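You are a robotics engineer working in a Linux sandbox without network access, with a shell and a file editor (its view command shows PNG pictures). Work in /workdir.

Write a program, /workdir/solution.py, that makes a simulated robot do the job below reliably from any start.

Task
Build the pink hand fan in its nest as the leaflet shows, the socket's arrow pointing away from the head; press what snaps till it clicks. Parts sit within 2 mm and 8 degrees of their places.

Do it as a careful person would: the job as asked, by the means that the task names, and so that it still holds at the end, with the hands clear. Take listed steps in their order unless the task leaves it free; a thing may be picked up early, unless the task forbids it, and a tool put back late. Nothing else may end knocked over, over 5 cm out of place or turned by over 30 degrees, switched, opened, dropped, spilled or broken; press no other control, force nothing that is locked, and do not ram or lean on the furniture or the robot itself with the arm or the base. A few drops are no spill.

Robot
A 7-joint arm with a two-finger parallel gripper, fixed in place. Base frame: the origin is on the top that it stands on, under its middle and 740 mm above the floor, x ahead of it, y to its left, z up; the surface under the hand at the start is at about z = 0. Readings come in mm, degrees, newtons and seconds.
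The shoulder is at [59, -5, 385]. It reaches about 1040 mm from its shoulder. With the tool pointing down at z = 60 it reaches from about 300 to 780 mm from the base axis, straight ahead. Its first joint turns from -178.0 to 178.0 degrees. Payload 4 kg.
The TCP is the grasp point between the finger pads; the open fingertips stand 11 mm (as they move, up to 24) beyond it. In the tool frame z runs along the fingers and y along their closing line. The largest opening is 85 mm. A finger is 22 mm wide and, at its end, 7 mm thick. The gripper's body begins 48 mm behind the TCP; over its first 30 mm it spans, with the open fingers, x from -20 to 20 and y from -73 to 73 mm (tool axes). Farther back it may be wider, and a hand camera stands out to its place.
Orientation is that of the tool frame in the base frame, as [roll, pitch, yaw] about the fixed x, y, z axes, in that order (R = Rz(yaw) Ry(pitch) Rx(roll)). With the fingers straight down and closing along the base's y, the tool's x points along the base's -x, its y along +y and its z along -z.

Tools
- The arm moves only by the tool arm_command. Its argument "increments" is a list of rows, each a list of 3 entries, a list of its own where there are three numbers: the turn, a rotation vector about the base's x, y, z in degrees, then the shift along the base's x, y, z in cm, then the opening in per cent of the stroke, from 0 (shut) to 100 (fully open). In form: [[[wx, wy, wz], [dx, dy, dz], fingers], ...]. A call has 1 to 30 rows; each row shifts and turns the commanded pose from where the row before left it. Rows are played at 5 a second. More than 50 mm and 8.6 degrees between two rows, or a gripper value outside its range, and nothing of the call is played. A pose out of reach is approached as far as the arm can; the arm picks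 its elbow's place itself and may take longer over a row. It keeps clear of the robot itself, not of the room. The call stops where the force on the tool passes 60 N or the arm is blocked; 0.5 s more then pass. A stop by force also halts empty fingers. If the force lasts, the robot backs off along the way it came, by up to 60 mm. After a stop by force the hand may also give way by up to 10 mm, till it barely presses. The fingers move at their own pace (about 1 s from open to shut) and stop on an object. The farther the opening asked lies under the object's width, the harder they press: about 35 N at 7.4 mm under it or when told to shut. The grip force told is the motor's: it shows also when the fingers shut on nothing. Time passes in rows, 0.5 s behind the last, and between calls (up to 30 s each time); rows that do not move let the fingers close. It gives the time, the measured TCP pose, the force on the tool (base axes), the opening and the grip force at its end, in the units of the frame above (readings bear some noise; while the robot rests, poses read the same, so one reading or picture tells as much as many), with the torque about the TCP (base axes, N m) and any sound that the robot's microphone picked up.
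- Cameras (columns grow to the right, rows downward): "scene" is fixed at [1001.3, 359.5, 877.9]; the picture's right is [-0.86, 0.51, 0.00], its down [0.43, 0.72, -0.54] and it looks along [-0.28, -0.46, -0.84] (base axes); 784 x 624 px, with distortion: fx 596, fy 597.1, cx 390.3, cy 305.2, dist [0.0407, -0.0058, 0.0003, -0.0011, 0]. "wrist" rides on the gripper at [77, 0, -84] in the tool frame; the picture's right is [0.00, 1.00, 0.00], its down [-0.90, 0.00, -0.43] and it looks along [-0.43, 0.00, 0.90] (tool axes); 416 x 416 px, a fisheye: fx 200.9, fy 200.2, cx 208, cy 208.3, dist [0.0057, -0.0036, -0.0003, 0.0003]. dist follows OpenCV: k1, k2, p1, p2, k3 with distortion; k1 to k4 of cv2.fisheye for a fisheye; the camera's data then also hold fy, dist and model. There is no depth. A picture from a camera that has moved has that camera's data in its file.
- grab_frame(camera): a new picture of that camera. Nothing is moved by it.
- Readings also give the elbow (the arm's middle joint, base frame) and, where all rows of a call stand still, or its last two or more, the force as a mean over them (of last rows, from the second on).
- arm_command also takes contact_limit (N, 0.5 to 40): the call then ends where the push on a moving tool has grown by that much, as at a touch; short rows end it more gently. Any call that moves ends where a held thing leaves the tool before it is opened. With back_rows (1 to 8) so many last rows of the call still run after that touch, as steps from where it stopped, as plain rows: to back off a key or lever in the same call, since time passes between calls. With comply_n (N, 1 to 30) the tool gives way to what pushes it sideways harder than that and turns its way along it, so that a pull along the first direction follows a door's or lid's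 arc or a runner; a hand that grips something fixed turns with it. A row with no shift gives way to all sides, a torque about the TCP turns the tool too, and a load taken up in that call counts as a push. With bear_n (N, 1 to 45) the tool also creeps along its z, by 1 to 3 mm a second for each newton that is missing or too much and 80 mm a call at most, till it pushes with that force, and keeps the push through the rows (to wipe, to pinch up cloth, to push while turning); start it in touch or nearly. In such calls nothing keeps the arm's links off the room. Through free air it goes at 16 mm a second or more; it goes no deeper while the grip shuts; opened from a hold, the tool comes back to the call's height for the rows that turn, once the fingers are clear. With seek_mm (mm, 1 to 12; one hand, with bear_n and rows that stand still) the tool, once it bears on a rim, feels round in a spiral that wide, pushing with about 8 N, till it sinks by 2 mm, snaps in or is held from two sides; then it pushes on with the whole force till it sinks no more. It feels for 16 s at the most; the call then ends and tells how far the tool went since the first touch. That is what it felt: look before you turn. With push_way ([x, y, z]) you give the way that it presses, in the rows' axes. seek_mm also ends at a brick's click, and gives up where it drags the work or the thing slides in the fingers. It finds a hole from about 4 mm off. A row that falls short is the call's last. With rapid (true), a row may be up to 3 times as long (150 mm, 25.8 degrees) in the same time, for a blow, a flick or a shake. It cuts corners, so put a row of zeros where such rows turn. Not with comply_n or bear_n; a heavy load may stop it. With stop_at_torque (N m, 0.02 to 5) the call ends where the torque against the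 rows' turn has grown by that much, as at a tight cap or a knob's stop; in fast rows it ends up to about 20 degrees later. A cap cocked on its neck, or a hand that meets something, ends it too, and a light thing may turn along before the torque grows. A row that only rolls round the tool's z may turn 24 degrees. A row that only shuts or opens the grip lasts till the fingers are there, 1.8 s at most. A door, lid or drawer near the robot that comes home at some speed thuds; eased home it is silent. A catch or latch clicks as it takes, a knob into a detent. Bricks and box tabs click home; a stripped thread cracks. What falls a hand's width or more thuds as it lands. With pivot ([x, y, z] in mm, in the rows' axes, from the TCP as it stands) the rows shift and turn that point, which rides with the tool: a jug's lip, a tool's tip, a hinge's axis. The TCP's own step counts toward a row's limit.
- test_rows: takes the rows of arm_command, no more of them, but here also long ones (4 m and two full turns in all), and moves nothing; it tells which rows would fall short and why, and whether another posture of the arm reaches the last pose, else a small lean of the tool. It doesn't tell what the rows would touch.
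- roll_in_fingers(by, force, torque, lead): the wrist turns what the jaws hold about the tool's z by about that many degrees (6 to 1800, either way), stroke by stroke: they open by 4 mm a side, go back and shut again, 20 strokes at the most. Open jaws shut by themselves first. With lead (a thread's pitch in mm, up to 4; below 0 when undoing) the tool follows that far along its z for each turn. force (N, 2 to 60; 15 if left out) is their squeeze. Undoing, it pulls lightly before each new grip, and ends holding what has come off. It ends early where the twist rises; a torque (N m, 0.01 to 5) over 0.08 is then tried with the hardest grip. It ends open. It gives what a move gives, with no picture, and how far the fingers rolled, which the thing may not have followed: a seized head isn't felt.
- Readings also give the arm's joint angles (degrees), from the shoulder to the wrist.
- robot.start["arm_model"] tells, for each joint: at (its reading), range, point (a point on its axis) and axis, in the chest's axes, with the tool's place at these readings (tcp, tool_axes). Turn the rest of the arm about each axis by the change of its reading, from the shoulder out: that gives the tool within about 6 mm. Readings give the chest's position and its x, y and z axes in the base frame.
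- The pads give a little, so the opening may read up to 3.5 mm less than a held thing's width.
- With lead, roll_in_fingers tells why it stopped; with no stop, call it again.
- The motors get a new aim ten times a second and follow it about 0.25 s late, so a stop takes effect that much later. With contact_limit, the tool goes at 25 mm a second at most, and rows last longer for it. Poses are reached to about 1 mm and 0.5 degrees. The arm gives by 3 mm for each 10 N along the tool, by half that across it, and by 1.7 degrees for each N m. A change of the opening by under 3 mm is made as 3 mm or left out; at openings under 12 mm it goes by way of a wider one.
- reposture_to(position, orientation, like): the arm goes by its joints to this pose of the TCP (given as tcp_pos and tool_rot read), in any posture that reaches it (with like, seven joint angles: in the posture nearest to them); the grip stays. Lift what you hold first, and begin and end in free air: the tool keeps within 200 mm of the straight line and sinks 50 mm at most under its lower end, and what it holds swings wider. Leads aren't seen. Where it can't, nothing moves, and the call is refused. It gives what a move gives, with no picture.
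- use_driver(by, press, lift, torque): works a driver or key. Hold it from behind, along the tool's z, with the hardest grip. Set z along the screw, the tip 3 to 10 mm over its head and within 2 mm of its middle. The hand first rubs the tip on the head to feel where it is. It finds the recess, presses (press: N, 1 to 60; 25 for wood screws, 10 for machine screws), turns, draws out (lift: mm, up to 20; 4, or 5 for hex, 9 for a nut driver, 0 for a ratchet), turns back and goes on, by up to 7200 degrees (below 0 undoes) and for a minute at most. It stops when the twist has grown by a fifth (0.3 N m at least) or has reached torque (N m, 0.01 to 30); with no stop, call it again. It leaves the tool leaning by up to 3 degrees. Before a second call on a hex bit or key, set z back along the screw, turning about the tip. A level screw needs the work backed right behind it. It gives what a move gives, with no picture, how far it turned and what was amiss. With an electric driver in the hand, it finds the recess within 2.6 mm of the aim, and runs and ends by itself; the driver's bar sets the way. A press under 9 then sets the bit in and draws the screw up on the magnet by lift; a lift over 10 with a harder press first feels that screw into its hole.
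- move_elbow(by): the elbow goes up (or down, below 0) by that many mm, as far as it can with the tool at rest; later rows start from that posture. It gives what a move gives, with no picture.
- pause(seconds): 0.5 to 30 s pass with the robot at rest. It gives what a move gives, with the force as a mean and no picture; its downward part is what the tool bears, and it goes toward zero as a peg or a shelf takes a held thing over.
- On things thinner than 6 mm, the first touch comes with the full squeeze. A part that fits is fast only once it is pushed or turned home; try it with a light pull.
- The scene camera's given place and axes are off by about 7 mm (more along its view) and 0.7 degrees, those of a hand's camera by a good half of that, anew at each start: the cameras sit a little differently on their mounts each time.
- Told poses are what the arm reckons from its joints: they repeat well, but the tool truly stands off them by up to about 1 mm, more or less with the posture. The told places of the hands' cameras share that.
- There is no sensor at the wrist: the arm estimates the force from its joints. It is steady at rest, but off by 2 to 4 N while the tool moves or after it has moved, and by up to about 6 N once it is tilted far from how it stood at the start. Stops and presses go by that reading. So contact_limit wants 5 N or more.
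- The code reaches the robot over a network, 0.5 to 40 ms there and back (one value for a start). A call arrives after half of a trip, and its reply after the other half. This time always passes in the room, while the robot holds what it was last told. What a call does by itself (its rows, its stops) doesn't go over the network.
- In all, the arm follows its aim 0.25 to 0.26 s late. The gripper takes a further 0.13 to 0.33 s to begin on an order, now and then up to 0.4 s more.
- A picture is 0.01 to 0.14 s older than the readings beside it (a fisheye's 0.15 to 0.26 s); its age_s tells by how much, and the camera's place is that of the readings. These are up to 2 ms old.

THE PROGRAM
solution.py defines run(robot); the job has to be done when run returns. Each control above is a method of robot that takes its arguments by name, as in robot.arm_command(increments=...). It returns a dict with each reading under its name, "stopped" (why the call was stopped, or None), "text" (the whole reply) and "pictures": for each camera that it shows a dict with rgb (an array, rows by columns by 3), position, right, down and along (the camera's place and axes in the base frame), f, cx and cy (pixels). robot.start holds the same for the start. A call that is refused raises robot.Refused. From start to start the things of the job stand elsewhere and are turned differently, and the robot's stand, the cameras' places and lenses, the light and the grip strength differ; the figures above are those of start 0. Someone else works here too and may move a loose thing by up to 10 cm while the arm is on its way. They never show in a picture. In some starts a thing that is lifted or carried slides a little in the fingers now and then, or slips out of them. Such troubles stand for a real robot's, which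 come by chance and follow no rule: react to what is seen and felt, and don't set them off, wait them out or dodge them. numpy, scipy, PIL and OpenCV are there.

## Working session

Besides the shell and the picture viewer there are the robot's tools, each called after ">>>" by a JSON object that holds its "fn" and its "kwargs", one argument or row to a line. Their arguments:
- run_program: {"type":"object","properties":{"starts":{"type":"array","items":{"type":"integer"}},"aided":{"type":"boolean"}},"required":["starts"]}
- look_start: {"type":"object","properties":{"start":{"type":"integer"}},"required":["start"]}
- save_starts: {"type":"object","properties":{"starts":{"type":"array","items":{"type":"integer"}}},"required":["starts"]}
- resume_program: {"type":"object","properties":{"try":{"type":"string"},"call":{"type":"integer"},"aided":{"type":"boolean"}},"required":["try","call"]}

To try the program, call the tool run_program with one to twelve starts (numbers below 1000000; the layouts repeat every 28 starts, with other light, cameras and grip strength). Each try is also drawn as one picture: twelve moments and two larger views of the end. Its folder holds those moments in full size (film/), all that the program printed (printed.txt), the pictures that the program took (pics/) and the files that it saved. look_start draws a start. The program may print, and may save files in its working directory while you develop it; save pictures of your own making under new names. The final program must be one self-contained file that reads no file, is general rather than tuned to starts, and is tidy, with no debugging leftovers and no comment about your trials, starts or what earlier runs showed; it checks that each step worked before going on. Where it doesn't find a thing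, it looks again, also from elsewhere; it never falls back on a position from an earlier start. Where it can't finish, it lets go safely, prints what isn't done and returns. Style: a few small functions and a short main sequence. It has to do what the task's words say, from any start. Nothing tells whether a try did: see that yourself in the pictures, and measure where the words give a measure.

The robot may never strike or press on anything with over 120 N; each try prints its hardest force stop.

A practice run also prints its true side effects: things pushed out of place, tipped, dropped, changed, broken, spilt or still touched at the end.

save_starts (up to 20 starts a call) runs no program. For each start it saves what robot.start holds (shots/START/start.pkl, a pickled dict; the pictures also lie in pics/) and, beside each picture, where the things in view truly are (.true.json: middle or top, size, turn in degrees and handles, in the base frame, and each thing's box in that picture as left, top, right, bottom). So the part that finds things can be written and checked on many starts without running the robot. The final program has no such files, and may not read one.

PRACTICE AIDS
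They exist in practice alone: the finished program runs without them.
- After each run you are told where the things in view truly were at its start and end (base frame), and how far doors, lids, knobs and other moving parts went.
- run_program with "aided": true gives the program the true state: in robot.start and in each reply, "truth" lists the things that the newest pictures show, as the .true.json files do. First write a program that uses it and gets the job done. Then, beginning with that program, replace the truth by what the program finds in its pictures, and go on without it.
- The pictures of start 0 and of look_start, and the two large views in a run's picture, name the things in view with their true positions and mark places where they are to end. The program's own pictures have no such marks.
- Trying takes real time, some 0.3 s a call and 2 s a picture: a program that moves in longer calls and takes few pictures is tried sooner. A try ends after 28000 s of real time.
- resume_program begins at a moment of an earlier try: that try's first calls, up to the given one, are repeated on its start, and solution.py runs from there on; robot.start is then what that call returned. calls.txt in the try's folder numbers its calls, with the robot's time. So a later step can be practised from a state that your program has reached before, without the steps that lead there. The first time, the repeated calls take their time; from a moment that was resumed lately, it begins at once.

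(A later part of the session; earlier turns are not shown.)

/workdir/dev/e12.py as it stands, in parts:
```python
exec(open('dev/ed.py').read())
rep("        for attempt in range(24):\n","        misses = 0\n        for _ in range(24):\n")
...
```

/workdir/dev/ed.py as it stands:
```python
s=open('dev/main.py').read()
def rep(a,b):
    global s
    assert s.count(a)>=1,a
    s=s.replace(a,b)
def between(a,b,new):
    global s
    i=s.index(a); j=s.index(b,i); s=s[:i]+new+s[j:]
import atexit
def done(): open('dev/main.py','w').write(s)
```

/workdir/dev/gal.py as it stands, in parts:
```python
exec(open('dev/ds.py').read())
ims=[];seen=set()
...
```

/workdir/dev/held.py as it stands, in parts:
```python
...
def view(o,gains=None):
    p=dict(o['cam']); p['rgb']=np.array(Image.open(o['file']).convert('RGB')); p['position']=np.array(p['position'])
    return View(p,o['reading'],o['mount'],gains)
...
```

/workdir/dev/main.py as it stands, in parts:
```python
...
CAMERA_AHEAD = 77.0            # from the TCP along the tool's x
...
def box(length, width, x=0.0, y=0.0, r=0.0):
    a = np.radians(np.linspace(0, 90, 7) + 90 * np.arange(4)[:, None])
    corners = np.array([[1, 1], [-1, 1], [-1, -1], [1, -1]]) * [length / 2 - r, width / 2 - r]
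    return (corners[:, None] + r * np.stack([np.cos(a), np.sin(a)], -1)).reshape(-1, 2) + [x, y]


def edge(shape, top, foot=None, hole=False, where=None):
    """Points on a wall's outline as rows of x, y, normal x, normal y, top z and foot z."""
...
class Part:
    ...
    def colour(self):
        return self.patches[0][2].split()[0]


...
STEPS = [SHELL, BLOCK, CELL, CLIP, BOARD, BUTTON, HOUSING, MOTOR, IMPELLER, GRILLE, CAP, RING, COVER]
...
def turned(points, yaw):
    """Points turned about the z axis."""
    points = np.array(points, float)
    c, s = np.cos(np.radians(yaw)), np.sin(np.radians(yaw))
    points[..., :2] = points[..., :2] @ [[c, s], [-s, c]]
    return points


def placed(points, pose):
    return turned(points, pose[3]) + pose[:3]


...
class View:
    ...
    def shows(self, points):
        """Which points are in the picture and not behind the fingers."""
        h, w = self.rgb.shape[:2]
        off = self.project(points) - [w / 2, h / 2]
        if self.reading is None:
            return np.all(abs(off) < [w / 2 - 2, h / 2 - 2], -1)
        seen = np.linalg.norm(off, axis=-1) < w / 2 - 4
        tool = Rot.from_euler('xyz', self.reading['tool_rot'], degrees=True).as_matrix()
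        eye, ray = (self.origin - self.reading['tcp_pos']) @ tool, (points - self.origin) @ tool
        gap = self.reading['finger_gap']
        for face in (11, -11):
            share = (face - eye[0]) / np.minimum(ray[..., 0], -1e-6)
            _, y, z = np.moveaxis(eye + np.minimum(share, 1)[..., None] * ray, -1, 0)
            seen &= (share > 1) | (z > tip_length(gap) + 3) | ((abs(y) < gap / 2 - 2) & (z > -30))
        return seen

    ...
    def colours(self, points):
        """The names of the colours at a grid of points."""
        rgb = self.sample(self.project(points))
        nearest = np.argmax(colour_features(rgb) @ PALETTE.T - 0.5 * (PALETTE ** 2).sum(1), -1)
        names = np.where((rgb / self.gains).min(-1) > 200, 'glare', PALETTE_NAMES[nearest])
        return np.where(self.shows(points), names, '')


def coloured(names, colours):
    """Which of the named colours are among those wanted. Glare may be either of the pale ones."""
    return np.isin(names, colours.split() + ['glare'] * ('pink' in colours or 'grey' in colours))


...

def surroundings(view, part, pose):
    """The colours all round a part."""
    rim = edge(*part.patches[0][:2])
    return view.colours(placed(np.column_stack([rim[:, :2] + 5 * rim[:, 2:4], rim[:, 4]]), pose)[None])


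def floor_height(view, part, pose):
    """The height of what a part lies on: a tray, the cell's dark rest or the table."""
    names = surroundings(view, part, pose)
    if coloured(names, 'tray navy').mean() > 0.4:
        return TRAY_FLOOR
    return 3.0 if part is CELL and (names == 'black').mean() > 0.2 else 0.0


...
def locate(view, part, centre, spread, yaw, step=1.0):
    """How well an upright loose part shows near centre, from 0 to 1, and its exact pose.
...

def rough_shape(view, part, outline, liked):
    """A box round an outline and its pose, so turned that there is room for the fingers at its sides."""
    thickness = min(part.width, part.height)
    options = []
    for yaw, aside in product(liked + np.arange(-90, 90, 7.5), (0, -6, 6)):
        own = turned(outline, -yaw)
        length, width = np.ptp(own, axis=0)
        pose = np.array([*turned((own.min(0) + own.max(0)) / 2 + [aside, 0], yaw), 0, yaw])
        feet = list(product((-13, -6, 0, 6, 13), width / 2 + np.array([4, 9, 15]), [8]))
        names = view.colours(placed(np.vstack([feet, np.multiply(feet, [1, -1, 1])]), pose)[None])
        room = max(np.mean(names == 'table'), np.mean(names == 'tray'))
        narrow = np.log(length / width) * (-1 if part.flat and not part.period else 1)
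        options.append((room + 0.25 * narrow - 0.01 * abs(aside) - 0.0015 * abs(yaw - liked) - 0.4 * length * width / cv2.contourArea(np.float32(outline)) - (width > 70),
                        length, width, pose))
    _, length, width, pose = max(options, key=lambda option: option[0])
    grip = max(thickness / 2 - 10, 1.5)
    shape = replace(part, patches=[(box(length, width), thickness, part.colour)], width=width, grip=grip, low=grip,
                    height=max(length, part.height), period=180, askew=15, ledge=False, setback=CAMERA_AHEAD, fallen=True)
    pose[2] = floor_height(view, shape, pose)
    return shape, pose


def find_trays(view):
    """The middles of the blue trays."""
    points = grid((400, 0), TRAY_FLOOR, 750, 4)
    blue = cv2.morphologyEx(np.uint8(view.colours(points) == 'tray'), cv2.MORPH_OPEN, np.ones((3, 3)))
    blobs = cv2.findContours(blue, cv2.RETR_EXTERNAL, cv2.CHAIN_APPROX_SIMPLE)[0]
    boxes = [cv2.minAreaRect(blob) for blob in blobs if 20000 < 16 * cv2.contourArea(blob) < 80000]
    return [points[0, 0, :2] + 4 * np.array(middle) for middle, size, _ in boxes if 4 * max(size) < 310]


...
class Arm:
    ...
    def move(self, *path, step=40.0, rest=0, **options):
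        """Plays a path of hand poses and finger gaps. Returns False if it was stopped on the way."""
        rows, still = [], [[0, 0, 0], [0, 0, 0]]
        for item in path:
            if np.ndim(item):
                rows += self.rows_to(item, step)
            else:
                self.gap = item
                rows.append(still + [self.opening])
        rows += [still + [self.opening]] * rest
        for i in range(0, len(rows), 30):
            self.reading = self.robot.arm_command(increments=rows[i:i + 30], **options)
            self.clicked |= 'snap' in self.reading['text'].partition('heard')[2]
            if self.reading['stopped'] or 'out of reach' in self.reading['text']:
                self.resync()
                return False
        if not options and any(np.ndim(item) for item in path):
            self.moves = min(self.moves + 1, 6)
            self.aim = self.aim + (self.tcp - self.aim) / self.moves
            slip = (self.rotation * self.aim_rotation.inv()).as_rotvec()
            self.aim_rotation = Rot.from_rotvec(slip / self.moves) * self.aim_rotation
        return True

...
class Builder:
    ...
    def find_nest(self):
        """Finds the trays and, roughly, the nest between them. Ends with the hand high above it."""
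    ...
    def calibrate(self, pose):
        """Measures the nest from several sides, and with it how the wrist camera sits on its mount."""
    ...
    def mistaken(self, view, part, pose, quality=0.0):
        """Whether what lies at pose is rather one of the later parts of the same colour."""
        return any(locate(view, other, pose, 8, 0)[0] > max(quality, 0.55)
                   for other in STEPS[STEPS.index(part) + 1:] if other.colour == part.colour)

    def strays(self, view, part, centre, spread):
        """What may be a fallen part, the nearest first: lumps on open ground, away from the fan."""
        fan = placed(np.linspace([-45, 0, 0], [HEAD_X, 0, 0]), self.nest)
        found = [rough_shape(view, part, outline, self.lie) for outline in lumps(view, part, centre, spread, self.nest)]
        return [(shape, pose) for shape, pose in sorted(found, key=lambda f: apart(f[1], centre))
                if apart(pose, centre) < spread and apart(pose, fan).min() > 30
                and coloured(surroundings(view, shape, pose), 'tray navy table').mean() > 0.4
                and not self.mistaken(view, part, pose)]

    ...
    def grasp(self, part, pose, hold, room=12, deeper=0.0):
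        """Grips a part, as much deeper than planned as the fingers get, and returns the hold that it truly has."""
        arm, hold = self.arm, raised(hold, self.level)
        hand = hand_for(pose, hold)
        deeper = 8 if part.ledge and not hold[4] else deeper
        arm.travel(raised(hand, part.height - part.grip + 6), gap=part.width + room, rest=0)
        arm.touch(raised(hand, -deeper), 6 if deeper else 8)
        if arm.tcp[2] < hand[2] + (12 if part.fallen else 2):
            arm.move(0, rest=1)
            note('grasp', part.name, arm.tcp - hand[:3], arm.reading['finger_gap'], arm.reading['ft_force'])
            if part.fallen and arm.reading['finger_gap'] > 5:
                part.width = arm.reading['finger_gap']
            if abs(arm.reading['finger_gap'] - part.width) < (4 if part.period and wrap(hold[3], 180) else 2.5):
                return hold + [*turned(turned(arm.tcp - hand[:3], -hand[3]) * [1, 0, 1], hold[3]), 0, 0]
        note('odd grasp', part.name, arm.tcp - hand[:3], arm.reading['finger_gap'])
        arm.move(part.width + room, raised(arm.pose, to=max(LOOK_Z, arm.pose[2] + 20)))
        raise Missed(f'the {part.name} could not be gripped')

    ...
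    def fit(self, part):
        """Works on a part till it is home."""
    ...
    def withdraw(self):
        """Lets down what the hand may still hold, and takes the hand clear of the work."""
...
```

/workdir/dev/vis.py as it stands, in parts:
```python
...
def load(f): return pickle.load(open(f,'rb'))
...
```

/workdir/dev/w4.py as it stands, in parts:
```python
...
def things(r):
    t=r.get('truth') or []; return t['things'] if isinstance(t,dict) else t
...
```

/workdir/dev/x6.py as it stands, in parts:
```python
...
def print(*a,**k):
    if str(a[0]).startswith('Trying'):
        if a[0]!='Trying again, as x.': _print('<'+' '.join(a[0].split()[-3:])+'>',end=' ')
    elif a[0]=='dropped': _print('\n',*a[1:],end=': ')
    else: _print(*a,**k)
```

>>> {"fn": "run_program", "kwargs": {
  "starts": [2,16,7,11,61,32],
  "aided": true
}}

```text
start 2: the program ran to its end; ended at 1419 s after 653 calls; force stops 0; side effects: none; picture: runs/044_start2/film.png
truly, at the start (base frame, mm): ribbed handle shell middle [700.0, -273.0, 11.0], turned 89.0 degrees; charging socket block middle [697.0, -383.0, 14.0], turned 89.0 degrees; fan battery cell middle [459.0, -76.0, 9.0], turned 76.0 degrees; switch board middle [633.0, -226.0, 10.0], turned 89.0 degrees; head housing middle [695.0, 241.0, 31.0], turned 102.0 degrees; small motor middle [691.0, 336.0, 19.0], turned 102.0 degrees; front grille middle [570.0, 202.0, 8.0], turned 102.0 degrees; cell clip middle [631.0, -296.0, 11.0], turned 89.0 degrees; button cap middle [630.0, -366.0, 10.0], turned 89.0 degrees; loose impeller middle [630.0, 311.0, 12.0], turned 102.0 degrees; display cap middle [634.0, 217.0, 8.0], turned 102.0 degrees; front ring middle [549.0, 290.0, 9.0], turned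 102.0 degrees; handle cover middle [566.0, -294.0, 13.0], turned 89.0 degrees; hand fan leaflet middle [304.0, -78.0, 133.0], turned 85.0 degrees
truly, at the end (base frame, mm): ribbed handle shell middle [615.0, -63.0, 32.0], turned 90.0 degrees; charging socket block middle [615.0, -117.0, 37.0], turned 90.0 degrees; fan battery cell middle [615.0, -77.0, 36.0], turned 90.0 degrees; switch board middle [614.0, -29.0, 40.0], turned 90.0 degrees; head housing middle [696.0, 226.0, 31.0], turned 144.0 degrees; small motor middle [514.0, -28.0, 8.0], turned -169.0 degrees; front grille middle [570.0, 204.0, 8.0], turned 102.0 degrees; cell clip middle [615.0, -77.0, 40.0], turned 90.0 degrees; button cap middle [616.0, -8.0, 35.0], turned 77.0 degrees; loose impeller middle [629.0, 313.0, 12.0], turned 102.0 degrees; display cap middle [633.0, 219.0, 8.0], turned 102.0 degrees; front ring middle [548.0, 291.0, 9.0], turned 102.0 degrees; handle cover middle [711.0, -1.0, 39.0], turned -149.0 degrees; hand fan leaflet middle [304.0, -78.0, 133.0], turned 85.0 degrees; handle parts tray middle [746.0, 36.0, 26.0], turned -161.0 degrees; head parts tray middle [624.0, 262.0, 7.0], turned 102.0 degrees
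<not be gripped.> 
 cell clip ([-186.0, -97.0, 11.0], 180): U180 <above its seat.> L180 U180 <above its seat.> L180 U90 <not be gripped.> L90 L90 U90 <not be gripped.> L90 U0 
 switch board ([-98.0, -31.0, 12.0], 43): L43 <on its way.> L72 U0 <above its seat.> U0 <not be gripped.> <not be gripped.> <not be gripped.> U98 <not be gripped.> L98 U90 
 button cap ([-120.0, 81.0, 6.0], 0): <in its place.> L0 U0 <above its seat.> L0 U90 <above its seat.> L90 U180 <in its place.> L25! <not be gripped.> L25! <not be gripped.> L25! <not be gripped.> L25! <not be gripped.> L25! <not be gripped.> L25! <not be gripped.> L25! L25! <not be gripped.> L25! L25! Not done, as the button cap would not go home. Still to fit: button cap, head housing, motor, impeller, front grille, display cap, front ring, handle cover

start 16: the program ran to its end; ended at 461 s after 224 calls; force stops 0; side effects: none; picture: runs/044_start16/film.png
truly, at the start (base frame, mm): ribbed handle shell middle [680.0, -223.0, 11.0], turned 90.0 degrees; charging socket block middle [680.0, -333.0, 14.0], turned 90.0 degrees; fan battery cell middle [585.0, 76.0, 9.0], turned 94.0 degrees; switch board middle [612.0, -178.0, 10.0], turned 90.0 degrees; head housing middle [775.0, 234.0, 31.0], turned 94.0 degrees; small motor middle [784.0, 329.0, 19.0], turned 94.0 degrees; front grille middle [646.0, 213.0, 8.0], turned 94.0 degrees; cell clip middle [612.0, -248.0, 11.0], turned 90.0 degrees; button cap middle [612.0, -318.0, 10.0], turned 90.0 degrees; loose impeller middle [720.0, 312.0, 12.0], turned 94.0 degrees; display cap middle [711.0, 219.0, 8.0], turned 94.0 degrees; front ring middle [637.0, 303.0, 9.0], turned 94.0 degrees; handle cover middle [547.0, -248.0, 13.0], turned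 90.0 degrees; hand fan leaflet middle [371.0, 60.0, 133.0], turned 93.0 degrees; boxed wrist strap middle [334.0, 346.0, 14.0], turned 90.0 degrees; head parts tray middle [708.0, 262.0, 7.0], turned 94.0 degrees
truly, at the end (base frame, mm): ribbed handle shell middle [666.0, -13.0, 32.0], turned 90.0 degrees; charging socket block middle [666.0, -67.0, 37.0], turned 90.0 degrees; fan battery cell middle [666.0, -27.0, 36.0], turned 90.0 degrees; switch board middle [607.0, -11.0, 6.0], turned 0.0 degrees; head housing middle [775.0, 234.0, 31.0], turned 94.0 degrees; small motor middle [784.0, 329.0, 19.0], turned 94.0 degrees; front grille middle [646.0, 213.0, 8.0], turned 94.0 degrees; cell clip middle [666.0, -27.0, 40.0], turned -90.0 degrees; button cap middle [612.0, -318.0, 10.0], turned 90.0 degrees; loose impeller middle [720.0, 312.0, 12.0], turned 94.0 degrees; display cap middle [711.0, 219.0, 8.0], turned 94.0 degrees; front ring middle [637.0, 303.0, 9.0], turned 94.0 degrees; handle cover middle [547.0, -248.0, 13.0], turned 90.0 degrees; hand fan leaflet middle [371.0, 60.0, 133.0], turned 93.0 degrees; handle parts tray middle [615.0, -248.0, 7.0], turned 90.0 degrees; head parts tray middle [708.0, 262.0, 7.0], turned 94.0 degrees

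 cell clip ([-279.0, 59.0, 11.0], 0): U0 
 switch board ([-70.0, 56.0, 5.0], 144): L144 <on its way.> L144 <on its way.> L26 <not be gripped.> L26 <not be gripped.> L26 <not be gripped.> U26 <not be gripped.> U21 <not be gripped.> Not done, as the switch board was not found. Still to fit: switch board, button cap, head housing, motor, impeller, front grille, display cap, front ring, handle cover

start 7: the program ran to its end; ended at 369 s after 207 calls; force stops 0; side effects: none; picture: runs/044_start7/film.png
truly, at the start (base frame, mm): ribbed handle shell middle [684.0, -225.0, 11.0], turned 87.0 degrees; charging socket block middle [678.0, -335.0, 14.0], turned 87.0 degrees; fan battery cell middle [530.0, 88.0, 9.0], turned 58.0 degrees; switch board middle [618.0, -177.0, 10.0], turned 87.0 degrees; head housing middle [651.0, 249.0, 31.0], turned 85.0 degrees; small motor middle [675.0, 342.0, 19.0], turned 85.0 degrees; front grille middle [520.0, 249.0, 8.0], turned 85.0 degrees; cell clip middle [615.0, -247.0, 11.0], turned 87.0 degrees; button cap middle [611.0, -316.0, 10.0], turned 87.0 degrees; loose impeller middle [609.0, 335.0, 12.0], turned 85.0 degrees; display cap middle [585.0, 244.0, 8.0], turned 85.0 degrees; front ring middle [526.0, 338.0, 9.0], turned 85.0 degrees; handle cover middle [550.0, -243.0, 13.0], turned 87.0 degrees; hand fan leaflet middle [355.0, -91.0, 133.0], turned 96.0 degrees; handle parts tray middle [618.0, -247.0, 7.0], turned 87.0 degrees
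truly, at the end (base frame, mm): ribbed handle shell middle [666.0, -13.0, 32.0], turned 90.0 degrees; charging socket block middle [666.0, -67.0, 37.0], turned 90.0 degrees; fan battery cell middle [666.0, -26.0, 36.0], turned 90.0 degrees; switch board middle [618.0, -177.0, 10.0], turned 87.0 degrees; head housing middle [651.0, 249.0, 31.0], turned 85.0 degrees; small motor middle [675.0, 342.0, 19.0], turned 85.0 degrees; front grille middle [520.0, 249.0, 8.0], turned 85.0 degrees; cell clip middle [678.0, -293.0, 11.0], turned -114.0 degrees; button cap middle [611.0, -316.0, 10.0], turned 87.0 degrees; loose impeller middle [609.0, 335.0, 12.0], turned 85.0 degrees; display cap middle [585.0, 244.0, 8.0], turned 85.0 degrees; front ring middle [526.0, 338.0, 9.0], turned 85.0 degrees; handle cover middle [550.0, -243.0, 13.0], turned 87.0 degrees; hand fan leaflet middle [355.0, -91.0, 133.0], turned 96.0 degrees; handle parts tray middle [618.0, -247.0, 7.0], turned 87.0 degrees; head parts tray middle [589.0, 287.0, 7.0], turned 85.0 degrees
<not be gripped.> 
 cell clip ([-279.0, -14.0, 11.0], 90): U90! <not be gripped.> U90! <not be gripped.> U90! <not be gripped.> Not done, as the cell clip was not found. Still to fit: cell clip, switch board, button cap, head housing, motor, impeller, front grille, display cap, front ring, handle cover

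start 11: the program ran to its end; ended at 990 s after 502 calls; force stops 0; side effects: none; picture: runs/044_start11/film.png
truly, at the start (base frame, mm): ribbed handle shell middle [718.0, -268.0, 11.0], turned 90.0 degrees; charging socket block middle [719.0, -378.0, 14.0], turned 90.0 degrees; fan battery cell middle [559.0, 22.0, 9.0], turned 114.0 degrees; switch board middle [650.0, -224.0, 10.0], turned 90.0 degrees; head housing middle [765.0, 208.0, 31.0], turned 112.0 degrees; small motor middle [743.0, 302.0, 19.0], turned 112.0 degrees; front grille middle [649.0, 148.0, 8.0], turned 112.0 degrees; cell clip middle [651.0, -294.0, 11.0], turned 90.0 degrees; button cap middle [651.0, -364.0, 10.0], turned 90.0 degrees; loose impeller middle [687.0, 265.0, 12.0], turned 112.0 degrees; display cap middle [708.0, 174.0, 8.0], turned 112.0 degrees; front ring middle [612.0, 230.0, 9.0], turned 112.0 degrees; handle cover middle [586.0, -294.0, 13.0], turned 90.0 degrees; handle parts tray middle [654.0, -294.0, 7.0], turned 90.0 degrees; hand fan leaflet middle [407.0, 41.0, 133.0], turned 88.0 degrees
truly, at the end (base frame, mm): ribbed handle shell middle [715.0, -63.0, 32.0], turned 90.0 degrees; head housing middle [715.0, 24.0, 35.0], turned 90.0 degrees; front grille middle [715.0, 32.0, 62.0], turned 89.0 degrees; button cap middle [715.0, -29.0, 47.0], turned -89.0 degrees; loose impeller middle [715.0, 33.0, 49.0], turned 107.0 degrees; display cap middle [715.0, 32.0, 65.0], turned 96.0 degrees; front ring middle [715.0, 33.0, 63.0], turned -69.0 degrees; handle cover middle [715.0, -63.0, 42.0], turned 90.0 degrees; handle parts tray middle [654.0, -294.0, 7.0], turned 90.0 degrees; hand fan leaflet middle [407.0, 41.0, 133.0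], turned 88.0 degrees; head parts tray middle [693.0, 214.0, 7.0], turned 112.0 degrees
<above its seat.> 
 cell clip ([-170.0, 51.0, 12.0], 4): U4 
 switch board ([-232.0, -18.0, 10.0], 0): U0 U0 
 button cap ([-155.0, 28.0, 10.0], 0): U0 <not be gripped.> L0 U0 
 motor ([247.0, -39.0, 12.0], 90): L90 L90 U0 
 impeller ([302.0, 23.0, 12.0], 0): U0 
 front grille ([219.0, 43.0, 8.0], 0): U0 
 display cap ([166.0, 81.0, 8.0], 180): <in its place.> L180 <not be gripped.> L180 L180 U0 
 front ring ([172.0, 74.0, 18.0], 17): U17 <in its place.> L0 U0 <above its seat.> The fan is built.

start 61: the program ran to its end; ended at 465 s after 240 calls; force stops 0; side effects: none; picture: runs/044_start61/film.png
truly, at the start (base frame, mm): ribbed handle shell middle [683.0, -316.0, 11.0], turned 89.0 degrees; charging socket block middle [682.0, -426.0, 14.0], turned 89.0 degrees; fan battery cell middle [505.0, -94.0, 9.0], turned 87.0 degrees; switch board middle [615.0, -271.0, 10.0], turned 89.0 degrees; head housing middle [672.0, 157.0, 31.0], turned 89.0 degrees; small motor middle [688.0, 252.0, 19.0], turned 89.0 degrees; front grille middle [541.0, 147.0, 8.0], turned 89.0 degrees; cell clip middle [614.0, -341.0, 11.0], turned 89.0 degrees; button cap middle [614.0, -411.0, 10.0], turned 89.0 degrees; loose impeller middle [623.0, 240.0, 12.0], turned 89.0 degrees; display cap middle [606.0, 148.0, 8.0], turned 89.0 degrees; front ring middle [540.0, 237.0, 9.0], turned 89.0 degrees; handle cover middle [549.0, -340.0, 13.0], turned 89.0 degrees; hand fan leaflet middle [366.0, -81.0, 133.0], turned 91.0 degrees
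truly, at the end (base frame, mm): ribbed handle shell middle [666.0, -113.0, 32.0], turned 90.0 degrees; charging socket block middle [666.0, -167.0, 37.0], turned 90.0 degrees; fan battery cell middle [665.0, -126.0, 36.0], turned 90.0 degrees; switch board middle [615.0, -271.0, 10.0], turned 89.0 degrees; head housing middle [672.0, 157.0, 31.0], turned 89.0 degrees; small motor middle [688.0, 252.0, 19.0], turned 89.0 degrees; front grille middle [541.0, 147.0, 8.0], turned 89.0 degrees; cell clip middle [590.0, -140.0, 9.0], turned -36.0 degrees; button cap middle [614.0, -411.0, 10.0], turned 89.0 degrees; loose impeller middle [567.0, -63.0, 8.0], turned -101.0 degrees; display cap middle [606.0, 148.0, 8.0], turned 89.0 degrees; front ring middle [540.0, 237.0, 9.0], turned 89.0 degrees; handle cover middle [549.0, -340.0, 13.0], turned 89.0 degrees; hand fan leaflet middle [366.0, -81.0, 133.0], turned 91.0 degrees; head parts tray middle [607.0, 191.0, 7.0], turned 89.0 degrees; handle parts tray middle [617.0, -341.0, 7.0], turned 89.0 degrees

 cell clip ([-26.0, 75.0, 9.0], 90): L90! <on its way.> L90! L90! U90! <not be gripped.> Not done, as the cell clip was not found. Still to fit: cell clip, switch board, button cap, head housing, motor, impeller, front grille, display cap, front ring, handle cover

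start 32: the program ran to its end; ended at 676 s after 340 calls; force stops 0; side effects: none; picture: runs/044_start32/film.png
truly, at the start (base frame, mm): ribbed handle shell middle [703.0, -137.0, 11.0], turned -173.0 degrees; charging socket block middle [812.0, -123.0, 14.0], turned -173.0 degrees; fan battery cell middle [463.0, -392.0, 9.0], turned 160.0 degrees; switch board middle [667.0, -210.0, 10.0], turned -173.0 degrees; head housing middle [228.0, -192.0, 31.0], turned -156.0 degrees; small motor middle [135.0, -216.0, 19.0], turned -156.0 degrees; front grille middle [291.0, -306.0, 8.0], turned -156.0 degrees; cell clip middle [736.0, -201.0, 11.0], turned -173.0 degrees; button cap middle [806.0, -193.0, 10.0], turned -173.0 degrees; loose impeller middle [173.0, -271.0, 12.0], turned -156.0 degrees; display cap middle [263.0, -247.0, 8.0], turned -156.0 degrees; front ring middle [210.0, -345.0, 9.0], turned -156.0 degrees; handle cover middle [744.0, -266.0, 13.0], turned -173.0 degrees; hand fan leaflet middle [451.0, -531.0, 133.0], turned 179.0 degrees; head parts tray middle [224.0, -265.0, 7.0], turned -156.0 degrees
truly, at the end (base frame, mm): ribbed handle shell middle [513.0, -235.0, 32.0], turned -180.0 degrees; charging socket block middle [567.0, -235.0, 37.0], turned -180.0 degrees; fan battery cell middle [527.0, -235.0, 36.0], turned -180.0 degrees; switch board middle [478.0, -235.0, 40.0], turned -1.0 degrees; head housing middle [228.0, -192.0, 31.0], turned -156.0 degrees; small motor middle [451.0, -341.0, 15.0], turned -111.0 degrees; front grille middle [291.0, -306.0, 8.0], turned -156.0 degrees; cell clip middle [526.0, -235.0, 40.0], turned 0.0 degrees; button cap middle [482.0, -251.0, 43.0], turned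 9.0 degrees; loose impeller middle [173.0, -271.0, 12.0], turned -156.0 degrees; display cap middle [263.0, -247.0, 8.0], turned -156.0 degrees; front ring middle [210.0, -345.0, 9.0], turned -156.0 degrees; handle cover middle [744.0, -266.0, 13.0], turned -173.0 degrees; hand fan leaflet middle [451.0, -531.0, 133.0], turned 179.0 degrees; head parts tray middle [224.0, -265.0, 7.0], turned -156.0 degrees; handle parts tray middle [736.0, -198.0, 7.0], turned -173.0 degrees

 cell clip ([-158.0, -26.0, 13.0], 90): L90 L90 U90 <not be gripped.> L90 U0 
 switch board ([-120.0, -21.0, 9.0], 144): L144 <not be gripped.> L144 L144 U0 
 button cap ([-286.0, -144.0, 10.0], 90): U90 <not be gripped.> L90 <not be gripped.> L90 U90 <not be gripped.> L163! <not be gripped.> L163! Not done, as the button cap was not found. Still to fit: button cap, head housing, motor, impeller, front grille, display cap, front ring, handle cover
```

```bash
cd /workdir && cat > /tmp/t.py <<'EOF'
exec(open('dev/ds.py').read())
L=load('runs/044_start2/log.pkl'); last=None
for l in L:
    if l[0]=='arm_command':
        t=things(l[3]).get('handle parts tray')
        if t and (last is None or np.linalg.norm(np.subtract(t['centre'],last))>3): print(l[1],t['centre'],l[3]['finger_gap'],l[3]['ft_force']); last=t['centre']
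EOF
python3 /tmp/t.py; awk '$1>200 && $1<420' runs/044_start2/log.txt | grep -v "candidate\|odd strays" | cut -c1-150 | head -110
```

```text
3 [634.0, -296.0, 7.0] 85.3 [1.1, -0.6, -0.7]
269 [643.0, -291.0, 23.0] 14.5 [1.2, 2.2, -3.1]
270 [645.0, -293.0, 7.0] 14.1 [-2.5, 0.3, 0.1]
296 [636.0, -291.0, 32.0] 14.1 [0.5, 0.7, -1.7]
297 [639.0, -17.0, 54.0] 13.7 [0.0, -1.8, 1.1]
298 [627.0, -19.0, 64.0] 14.7 [-1.9, 0.9, 1.4]
300 [632.0, 23.0, 40.0] 19.1 [1.5, 1.0, -0.3]
339 [733.0, 48.0, 27.0] 12.0 [0.2, -2.0, -1.2]
341 [739.0, 50.0, 26.0] 12.0 [-0.6, 1.1, 6.1]
397 [742.0, 51.0, 26.0] 23.5 [-2.3, -1.3, 3.5]
408 [726.0, 42.0, 28.0] 10.7 [-1.3, 0.7, -0.2]
423 [729.0, 43.0, 27.0] 0.0 [1.9, 0.1, 1.7]
450 [737.0, 35.0, 29.0] 11.5 [1.2, 0.9, 8.3]
476 [746.0, 36.0, 26.0] 12.0 [0.1, -0.5, 2.6]
 206 fit cell clip 0.78 [511.0 -7.97 0.00 357.9]
 206 case cell clip True 90 [511.0 -7.97 0.00 357.9] [511.0 -9.00 12.00]
 209 grasp cell clip [0.28 0.77 -0.25] 14.10 [0.20 -0.50 1.70]
 209 odd grasp cell clip [0.28 0.77 -0.25] 14.10
 212 fit cell clip 0.82 [510.7 -6.29 0.00 447.8]
 212 case cell clip False 90 [508.5 -6.03 0.00 357.9] [512.0 -7.00 12.00]
 215 grasp cell clip [-0.34 0.23 0.03] 14.10 [0.50 0.30 -1.80]
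 217 carried cell clip None 14.10
 224 grasp cell clip [0.15 0.27 0.16] 14.10 [0.40 -0.40 1.70]
 226 carried cell clip None 14.10
 232 fit cell clip 0.47 [510.1 -15.80 0.00 180.2]
 232 case cell clip True 0 [510.1 -15.80 0.00 180.2] [510.0 -12.00 7.00]
 235 grasp cell clip [-0.21 -0.60 -0.55] 23.90 [-0.40 -1.40 -0.90]
 237 carried cell clip None 23.90
 238 touch cell clip [-0.08 -0.58 1.80]
 239 HEARD : snap
 239 push cell clip [-0.28 -0.58 -0.90] True
 243 fit switch board 0.67 [631.7 -225.1 4.00 88.01]
 246 grasp switch board [-0.30 -0.31 -0.02] 12.00 [0.70 -0.40 -0.70]
 252 fit switch board 0.00 [654.1 -108.1 0.00 90.00]
 260 fit switch board 0.33 [643.9 -161.9 0.00 95.04]
 262 fit switch board 0.00 [656.8 -138.3 0.00 90.00]
 262 case switch board False 43 [643.4 -163.8 0.00 5.51] [645.0 -161.0 12.00]
 264 free place [53.81 106.1 0.00] 58.00 45.76
 268 grasp switch board [-0.07 -0.88 6.92] 15.10 [1.20 -1.30 1.10]
 269 STOP stopped in row 3: the held thing left the tool; the commanded pose is now the measured one
 269 carried switch board stopped in row 3: the held thing left the tool; the commanded pose is now the measured one 14.50
 274 fit switch board 0.00 [655.6 -140.0 0.00 90.00]
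 283 fit switch board 0.00 [655.1 -141.7 0.00 100.0]
 292 fit switch board 0.00 [646.4 -159.5 0.00 100.0]
 292 case switch board False 72 [643.9 -166.4 4.00 179.9] [643.0 -161.0 13.00]
 295 grasp switch board [2.07 1.15 0.18] 14.50 [0.70 -1.70 -0.50]
 297 carried switch board None 13.70
 302 fit switch board 0.50 [468.8 -16.03 0.00 180.5]
 304 fit switch board 0.22 [469.7 -16.32 0.00 250.1]
 314 fit switch board 0.25 [469.4 -16.29 0.00 248.1]
 324 fit switch board 0.29 [468.4 -17.32 0.00 239.2]
 334 fit switch board 0.43 [469.5 -19.17 0.00 270.8]
 334 case switch board True 0 [469.5 -19.17 0.00 270.8] [470.0 -17.00 6.00]
 337 grasp switch board [0.52 -1.13 0.38] 12.00 [-1.10 -0.20 2.10]
 339 carried switch board None 12.00
 340 touch switch board [-2.01 -0.44 9.90]
 341 odd sought switch board [-1.81 -1.64 7.20]
 341 odd put back switch board
 343 carried switch board None 12.00
 348 fit switch board 0.83 [470.1 -16.06 0.00 181.8]
 348 case switch board True 0 [470.1 -16.06 0.00 181.8] [471.0 -17.00 6.00]
 351 grasp switch board [0.66 -0.34 0.08] 12.00 [0.80 -1.80 0.30]
 353 carried switch board None 12.00
 354 touch switch board [0.58 -0.54 0.50]
 359 pressed switch board 0.03
 362 fit button cap 0.00 None
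 364 fit button cap 0.00 [688.0 331.0 0.00 0.00]
 372 fit button cap 0.72 [814.6 167.9 4.00 89.90]
 374 free place [31.85 84.06 0.00] 36.00 26.86
 376 odd grasp button cap [1.60 -1.47 4.34] 23.50
 379 fit button cap 0.67 [815.4 167.9 4.00 89.90]
 381 free place [31.85 84.06 0.00] 36.00 26.86
 383 odd grasp button cap [-0.14 -0.09 4.94] 23.90
 386 fit button cap 0.73 [815.2 167.8 4.00 89.90]
 388 free place [29.85 84.05 0.00] 35.97 26.93
 390 odd grasp button cap [1.22 -1.22 4.14] 23.90
 393 fit button cap 0.69 [815.4 168.1 4.00 89.90]
 393 case button cap True 98 [815.4 168.1 4.00 89.90] [818.0 168.0 11.00]
 395 free place [29.85 84.05 0.00] 35.97 26.93
 397 odd grasp button cap [1.05 -1.71 4.24] 23.50
 400 fit button cap 0.76 [815.1 167.6 4.00 89.90]
 400 case button cap False 98 [809.9 164.9 4.00 29.90] [818.0 168.0 11.00]
 402 free place [51.81 104.1 0.00] 56.00 44.20
 406 grasp button cap [-0.33 1.56 3.13] 10.70 [-0.10 2.00 2.70]
 408 carried button cap None 10.70
 413 fit button cap 0.57 [508.6 -1.58 0.00 269.9]
 413 case button cap True 90 [508.6 -1.58 0.00 269.9] [509.0 -3.00 6.00]
 416 grasp button cap [0.00 0.28 -0.12] 12.00 [0.60 0.00 -0.50]
```

```bash
cd /workdir && cat > dev/e13.py <<'EOF'
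exec(open('dev/ed.py').read())
rep('''        """Whether what lies at pose is rather one of the later parts of the same colour."""
        return any(locate(view, other, pose, 8, 0)[0] > max(quality, 0.55)
                   for other in STEPS[STEPS.index(part) + 1:] if other.colour == part.colour)
''','''        """Whether what lies at pose is rather one of the later parts."""
        return any(locate(view, other, pose, 8, 0)[0] > max(quality, 0.52) for other in STEPS[STEPS.index(part) + 1:])
''')
between("def rough_shape(","def find_trays(",'''def finger_room(view, pose, width):
    """How much of the ground under both fingers is bare and at one level, from 0 to 1."""
    feet = list(product((-13, -6, 0, 6, 13), np.outer((-1, 1), width / 2 + np.array([4, 9, 15])).ravel(), [8]))
    names = view.colours(placed(feet, pose)[None])
    return max(np.mean(names == 'table'), np.mean(names == 'tray'))


def rough_shape(view, part, outline, liked):
    """A box round an outline and its pose, turned near the liked yaw so that the fingers have room at its sides."""
    options, area = [], cv2.contourArea(np.float32(outline))
    for yaw, aside in product(liked + np.arange(-90, 90, 7.5), (0, -6, 6)):
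        own = turned(outline, -yaw)
        length, width = np.ptp(own, axis=0)
        pose = np.array([*turned((own.min(0) + own.max(0)) / 2 + [aside, 0], yaw), 0, yaw])
        narrow = np.log(length / width) * (-1 if part.flat and not part.period else 1)
        cost = 0.01 * abs(aside) + 0.0015 * abs(yaw - liked) + 0.4 * length * width / area + (width > 70)
        options.append((finger_room(view, pose, width) + 0.25 * narrow - cost, length, width, pose))
    _, length, width, pose = max(options, key=lambda option: option[0])
    thickness = min(part.width, part.height)
    grip = max(thickness / 2 - 10, 1.5)
    shape = replace(part, patches=[(box(length, width), thickness, part.colour)], width=width, grip=grip, low=grip,
                    height=max(length, part.height), period=180, askew=15, ledge=False, setback=CAMERA_AHEAD,
                    fallen=True)
    pose[2] = floor_height(view, shape, pose)
    return shape, pose


''')
rep("""                and coloured(surroundings(view, shape, pose), 'tray navy table').mean() > 0.4
                and not self.mistaken(view, part, pose)]""","""                and finger_room(view, pose, shape.width) > 0.55 and not self.mistaken(view, part, pose)]""")
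rep('''def surroundings(view, part, pose):
    """The colours all round a part."""
    rim = edge(*part.patches[0][:2])
    return view.colours(placed(np.column_stack([rim[:, :2] + 5 * rim[:, 2:4], rim[:, 4]]), pose)[None])


''','')
rep("""    names = surroundings(view, part, pose)
""","""    rim = edge(*part.patches[0][:2])
    names = view.colours(placed(np.column_stack([rim[:, :2] + 5 * rim[:, 2:4], rim[:, 4]]), pose)[None])
""")
done()
EOF
python3 dev/e13.py; cat > dev/x9.py <<'EOF'

def _run(robot):
    b=Builder(robot)
    try:
        b.calibrate(b.find_nest())
        for part in _ONLY: b.fit(part)
        print('The fan is built.')
    except (Failed,robot.Refused) as e: print('Not done',e)
    b.withdraw()
EOF
(cat dev/main.py dev/dbg.py dev/x6.py dev/x9.py; echo "_SEED=2; _PARTS=[CELL,HOUSING,MOTOR,GRILLE,RING]; _ONLY=[SHELL,CELL,HOUSING,MOTOR,GRILLE,RING]") > solution.py; python3 -c "import solution"
```

```text
(no output)
```

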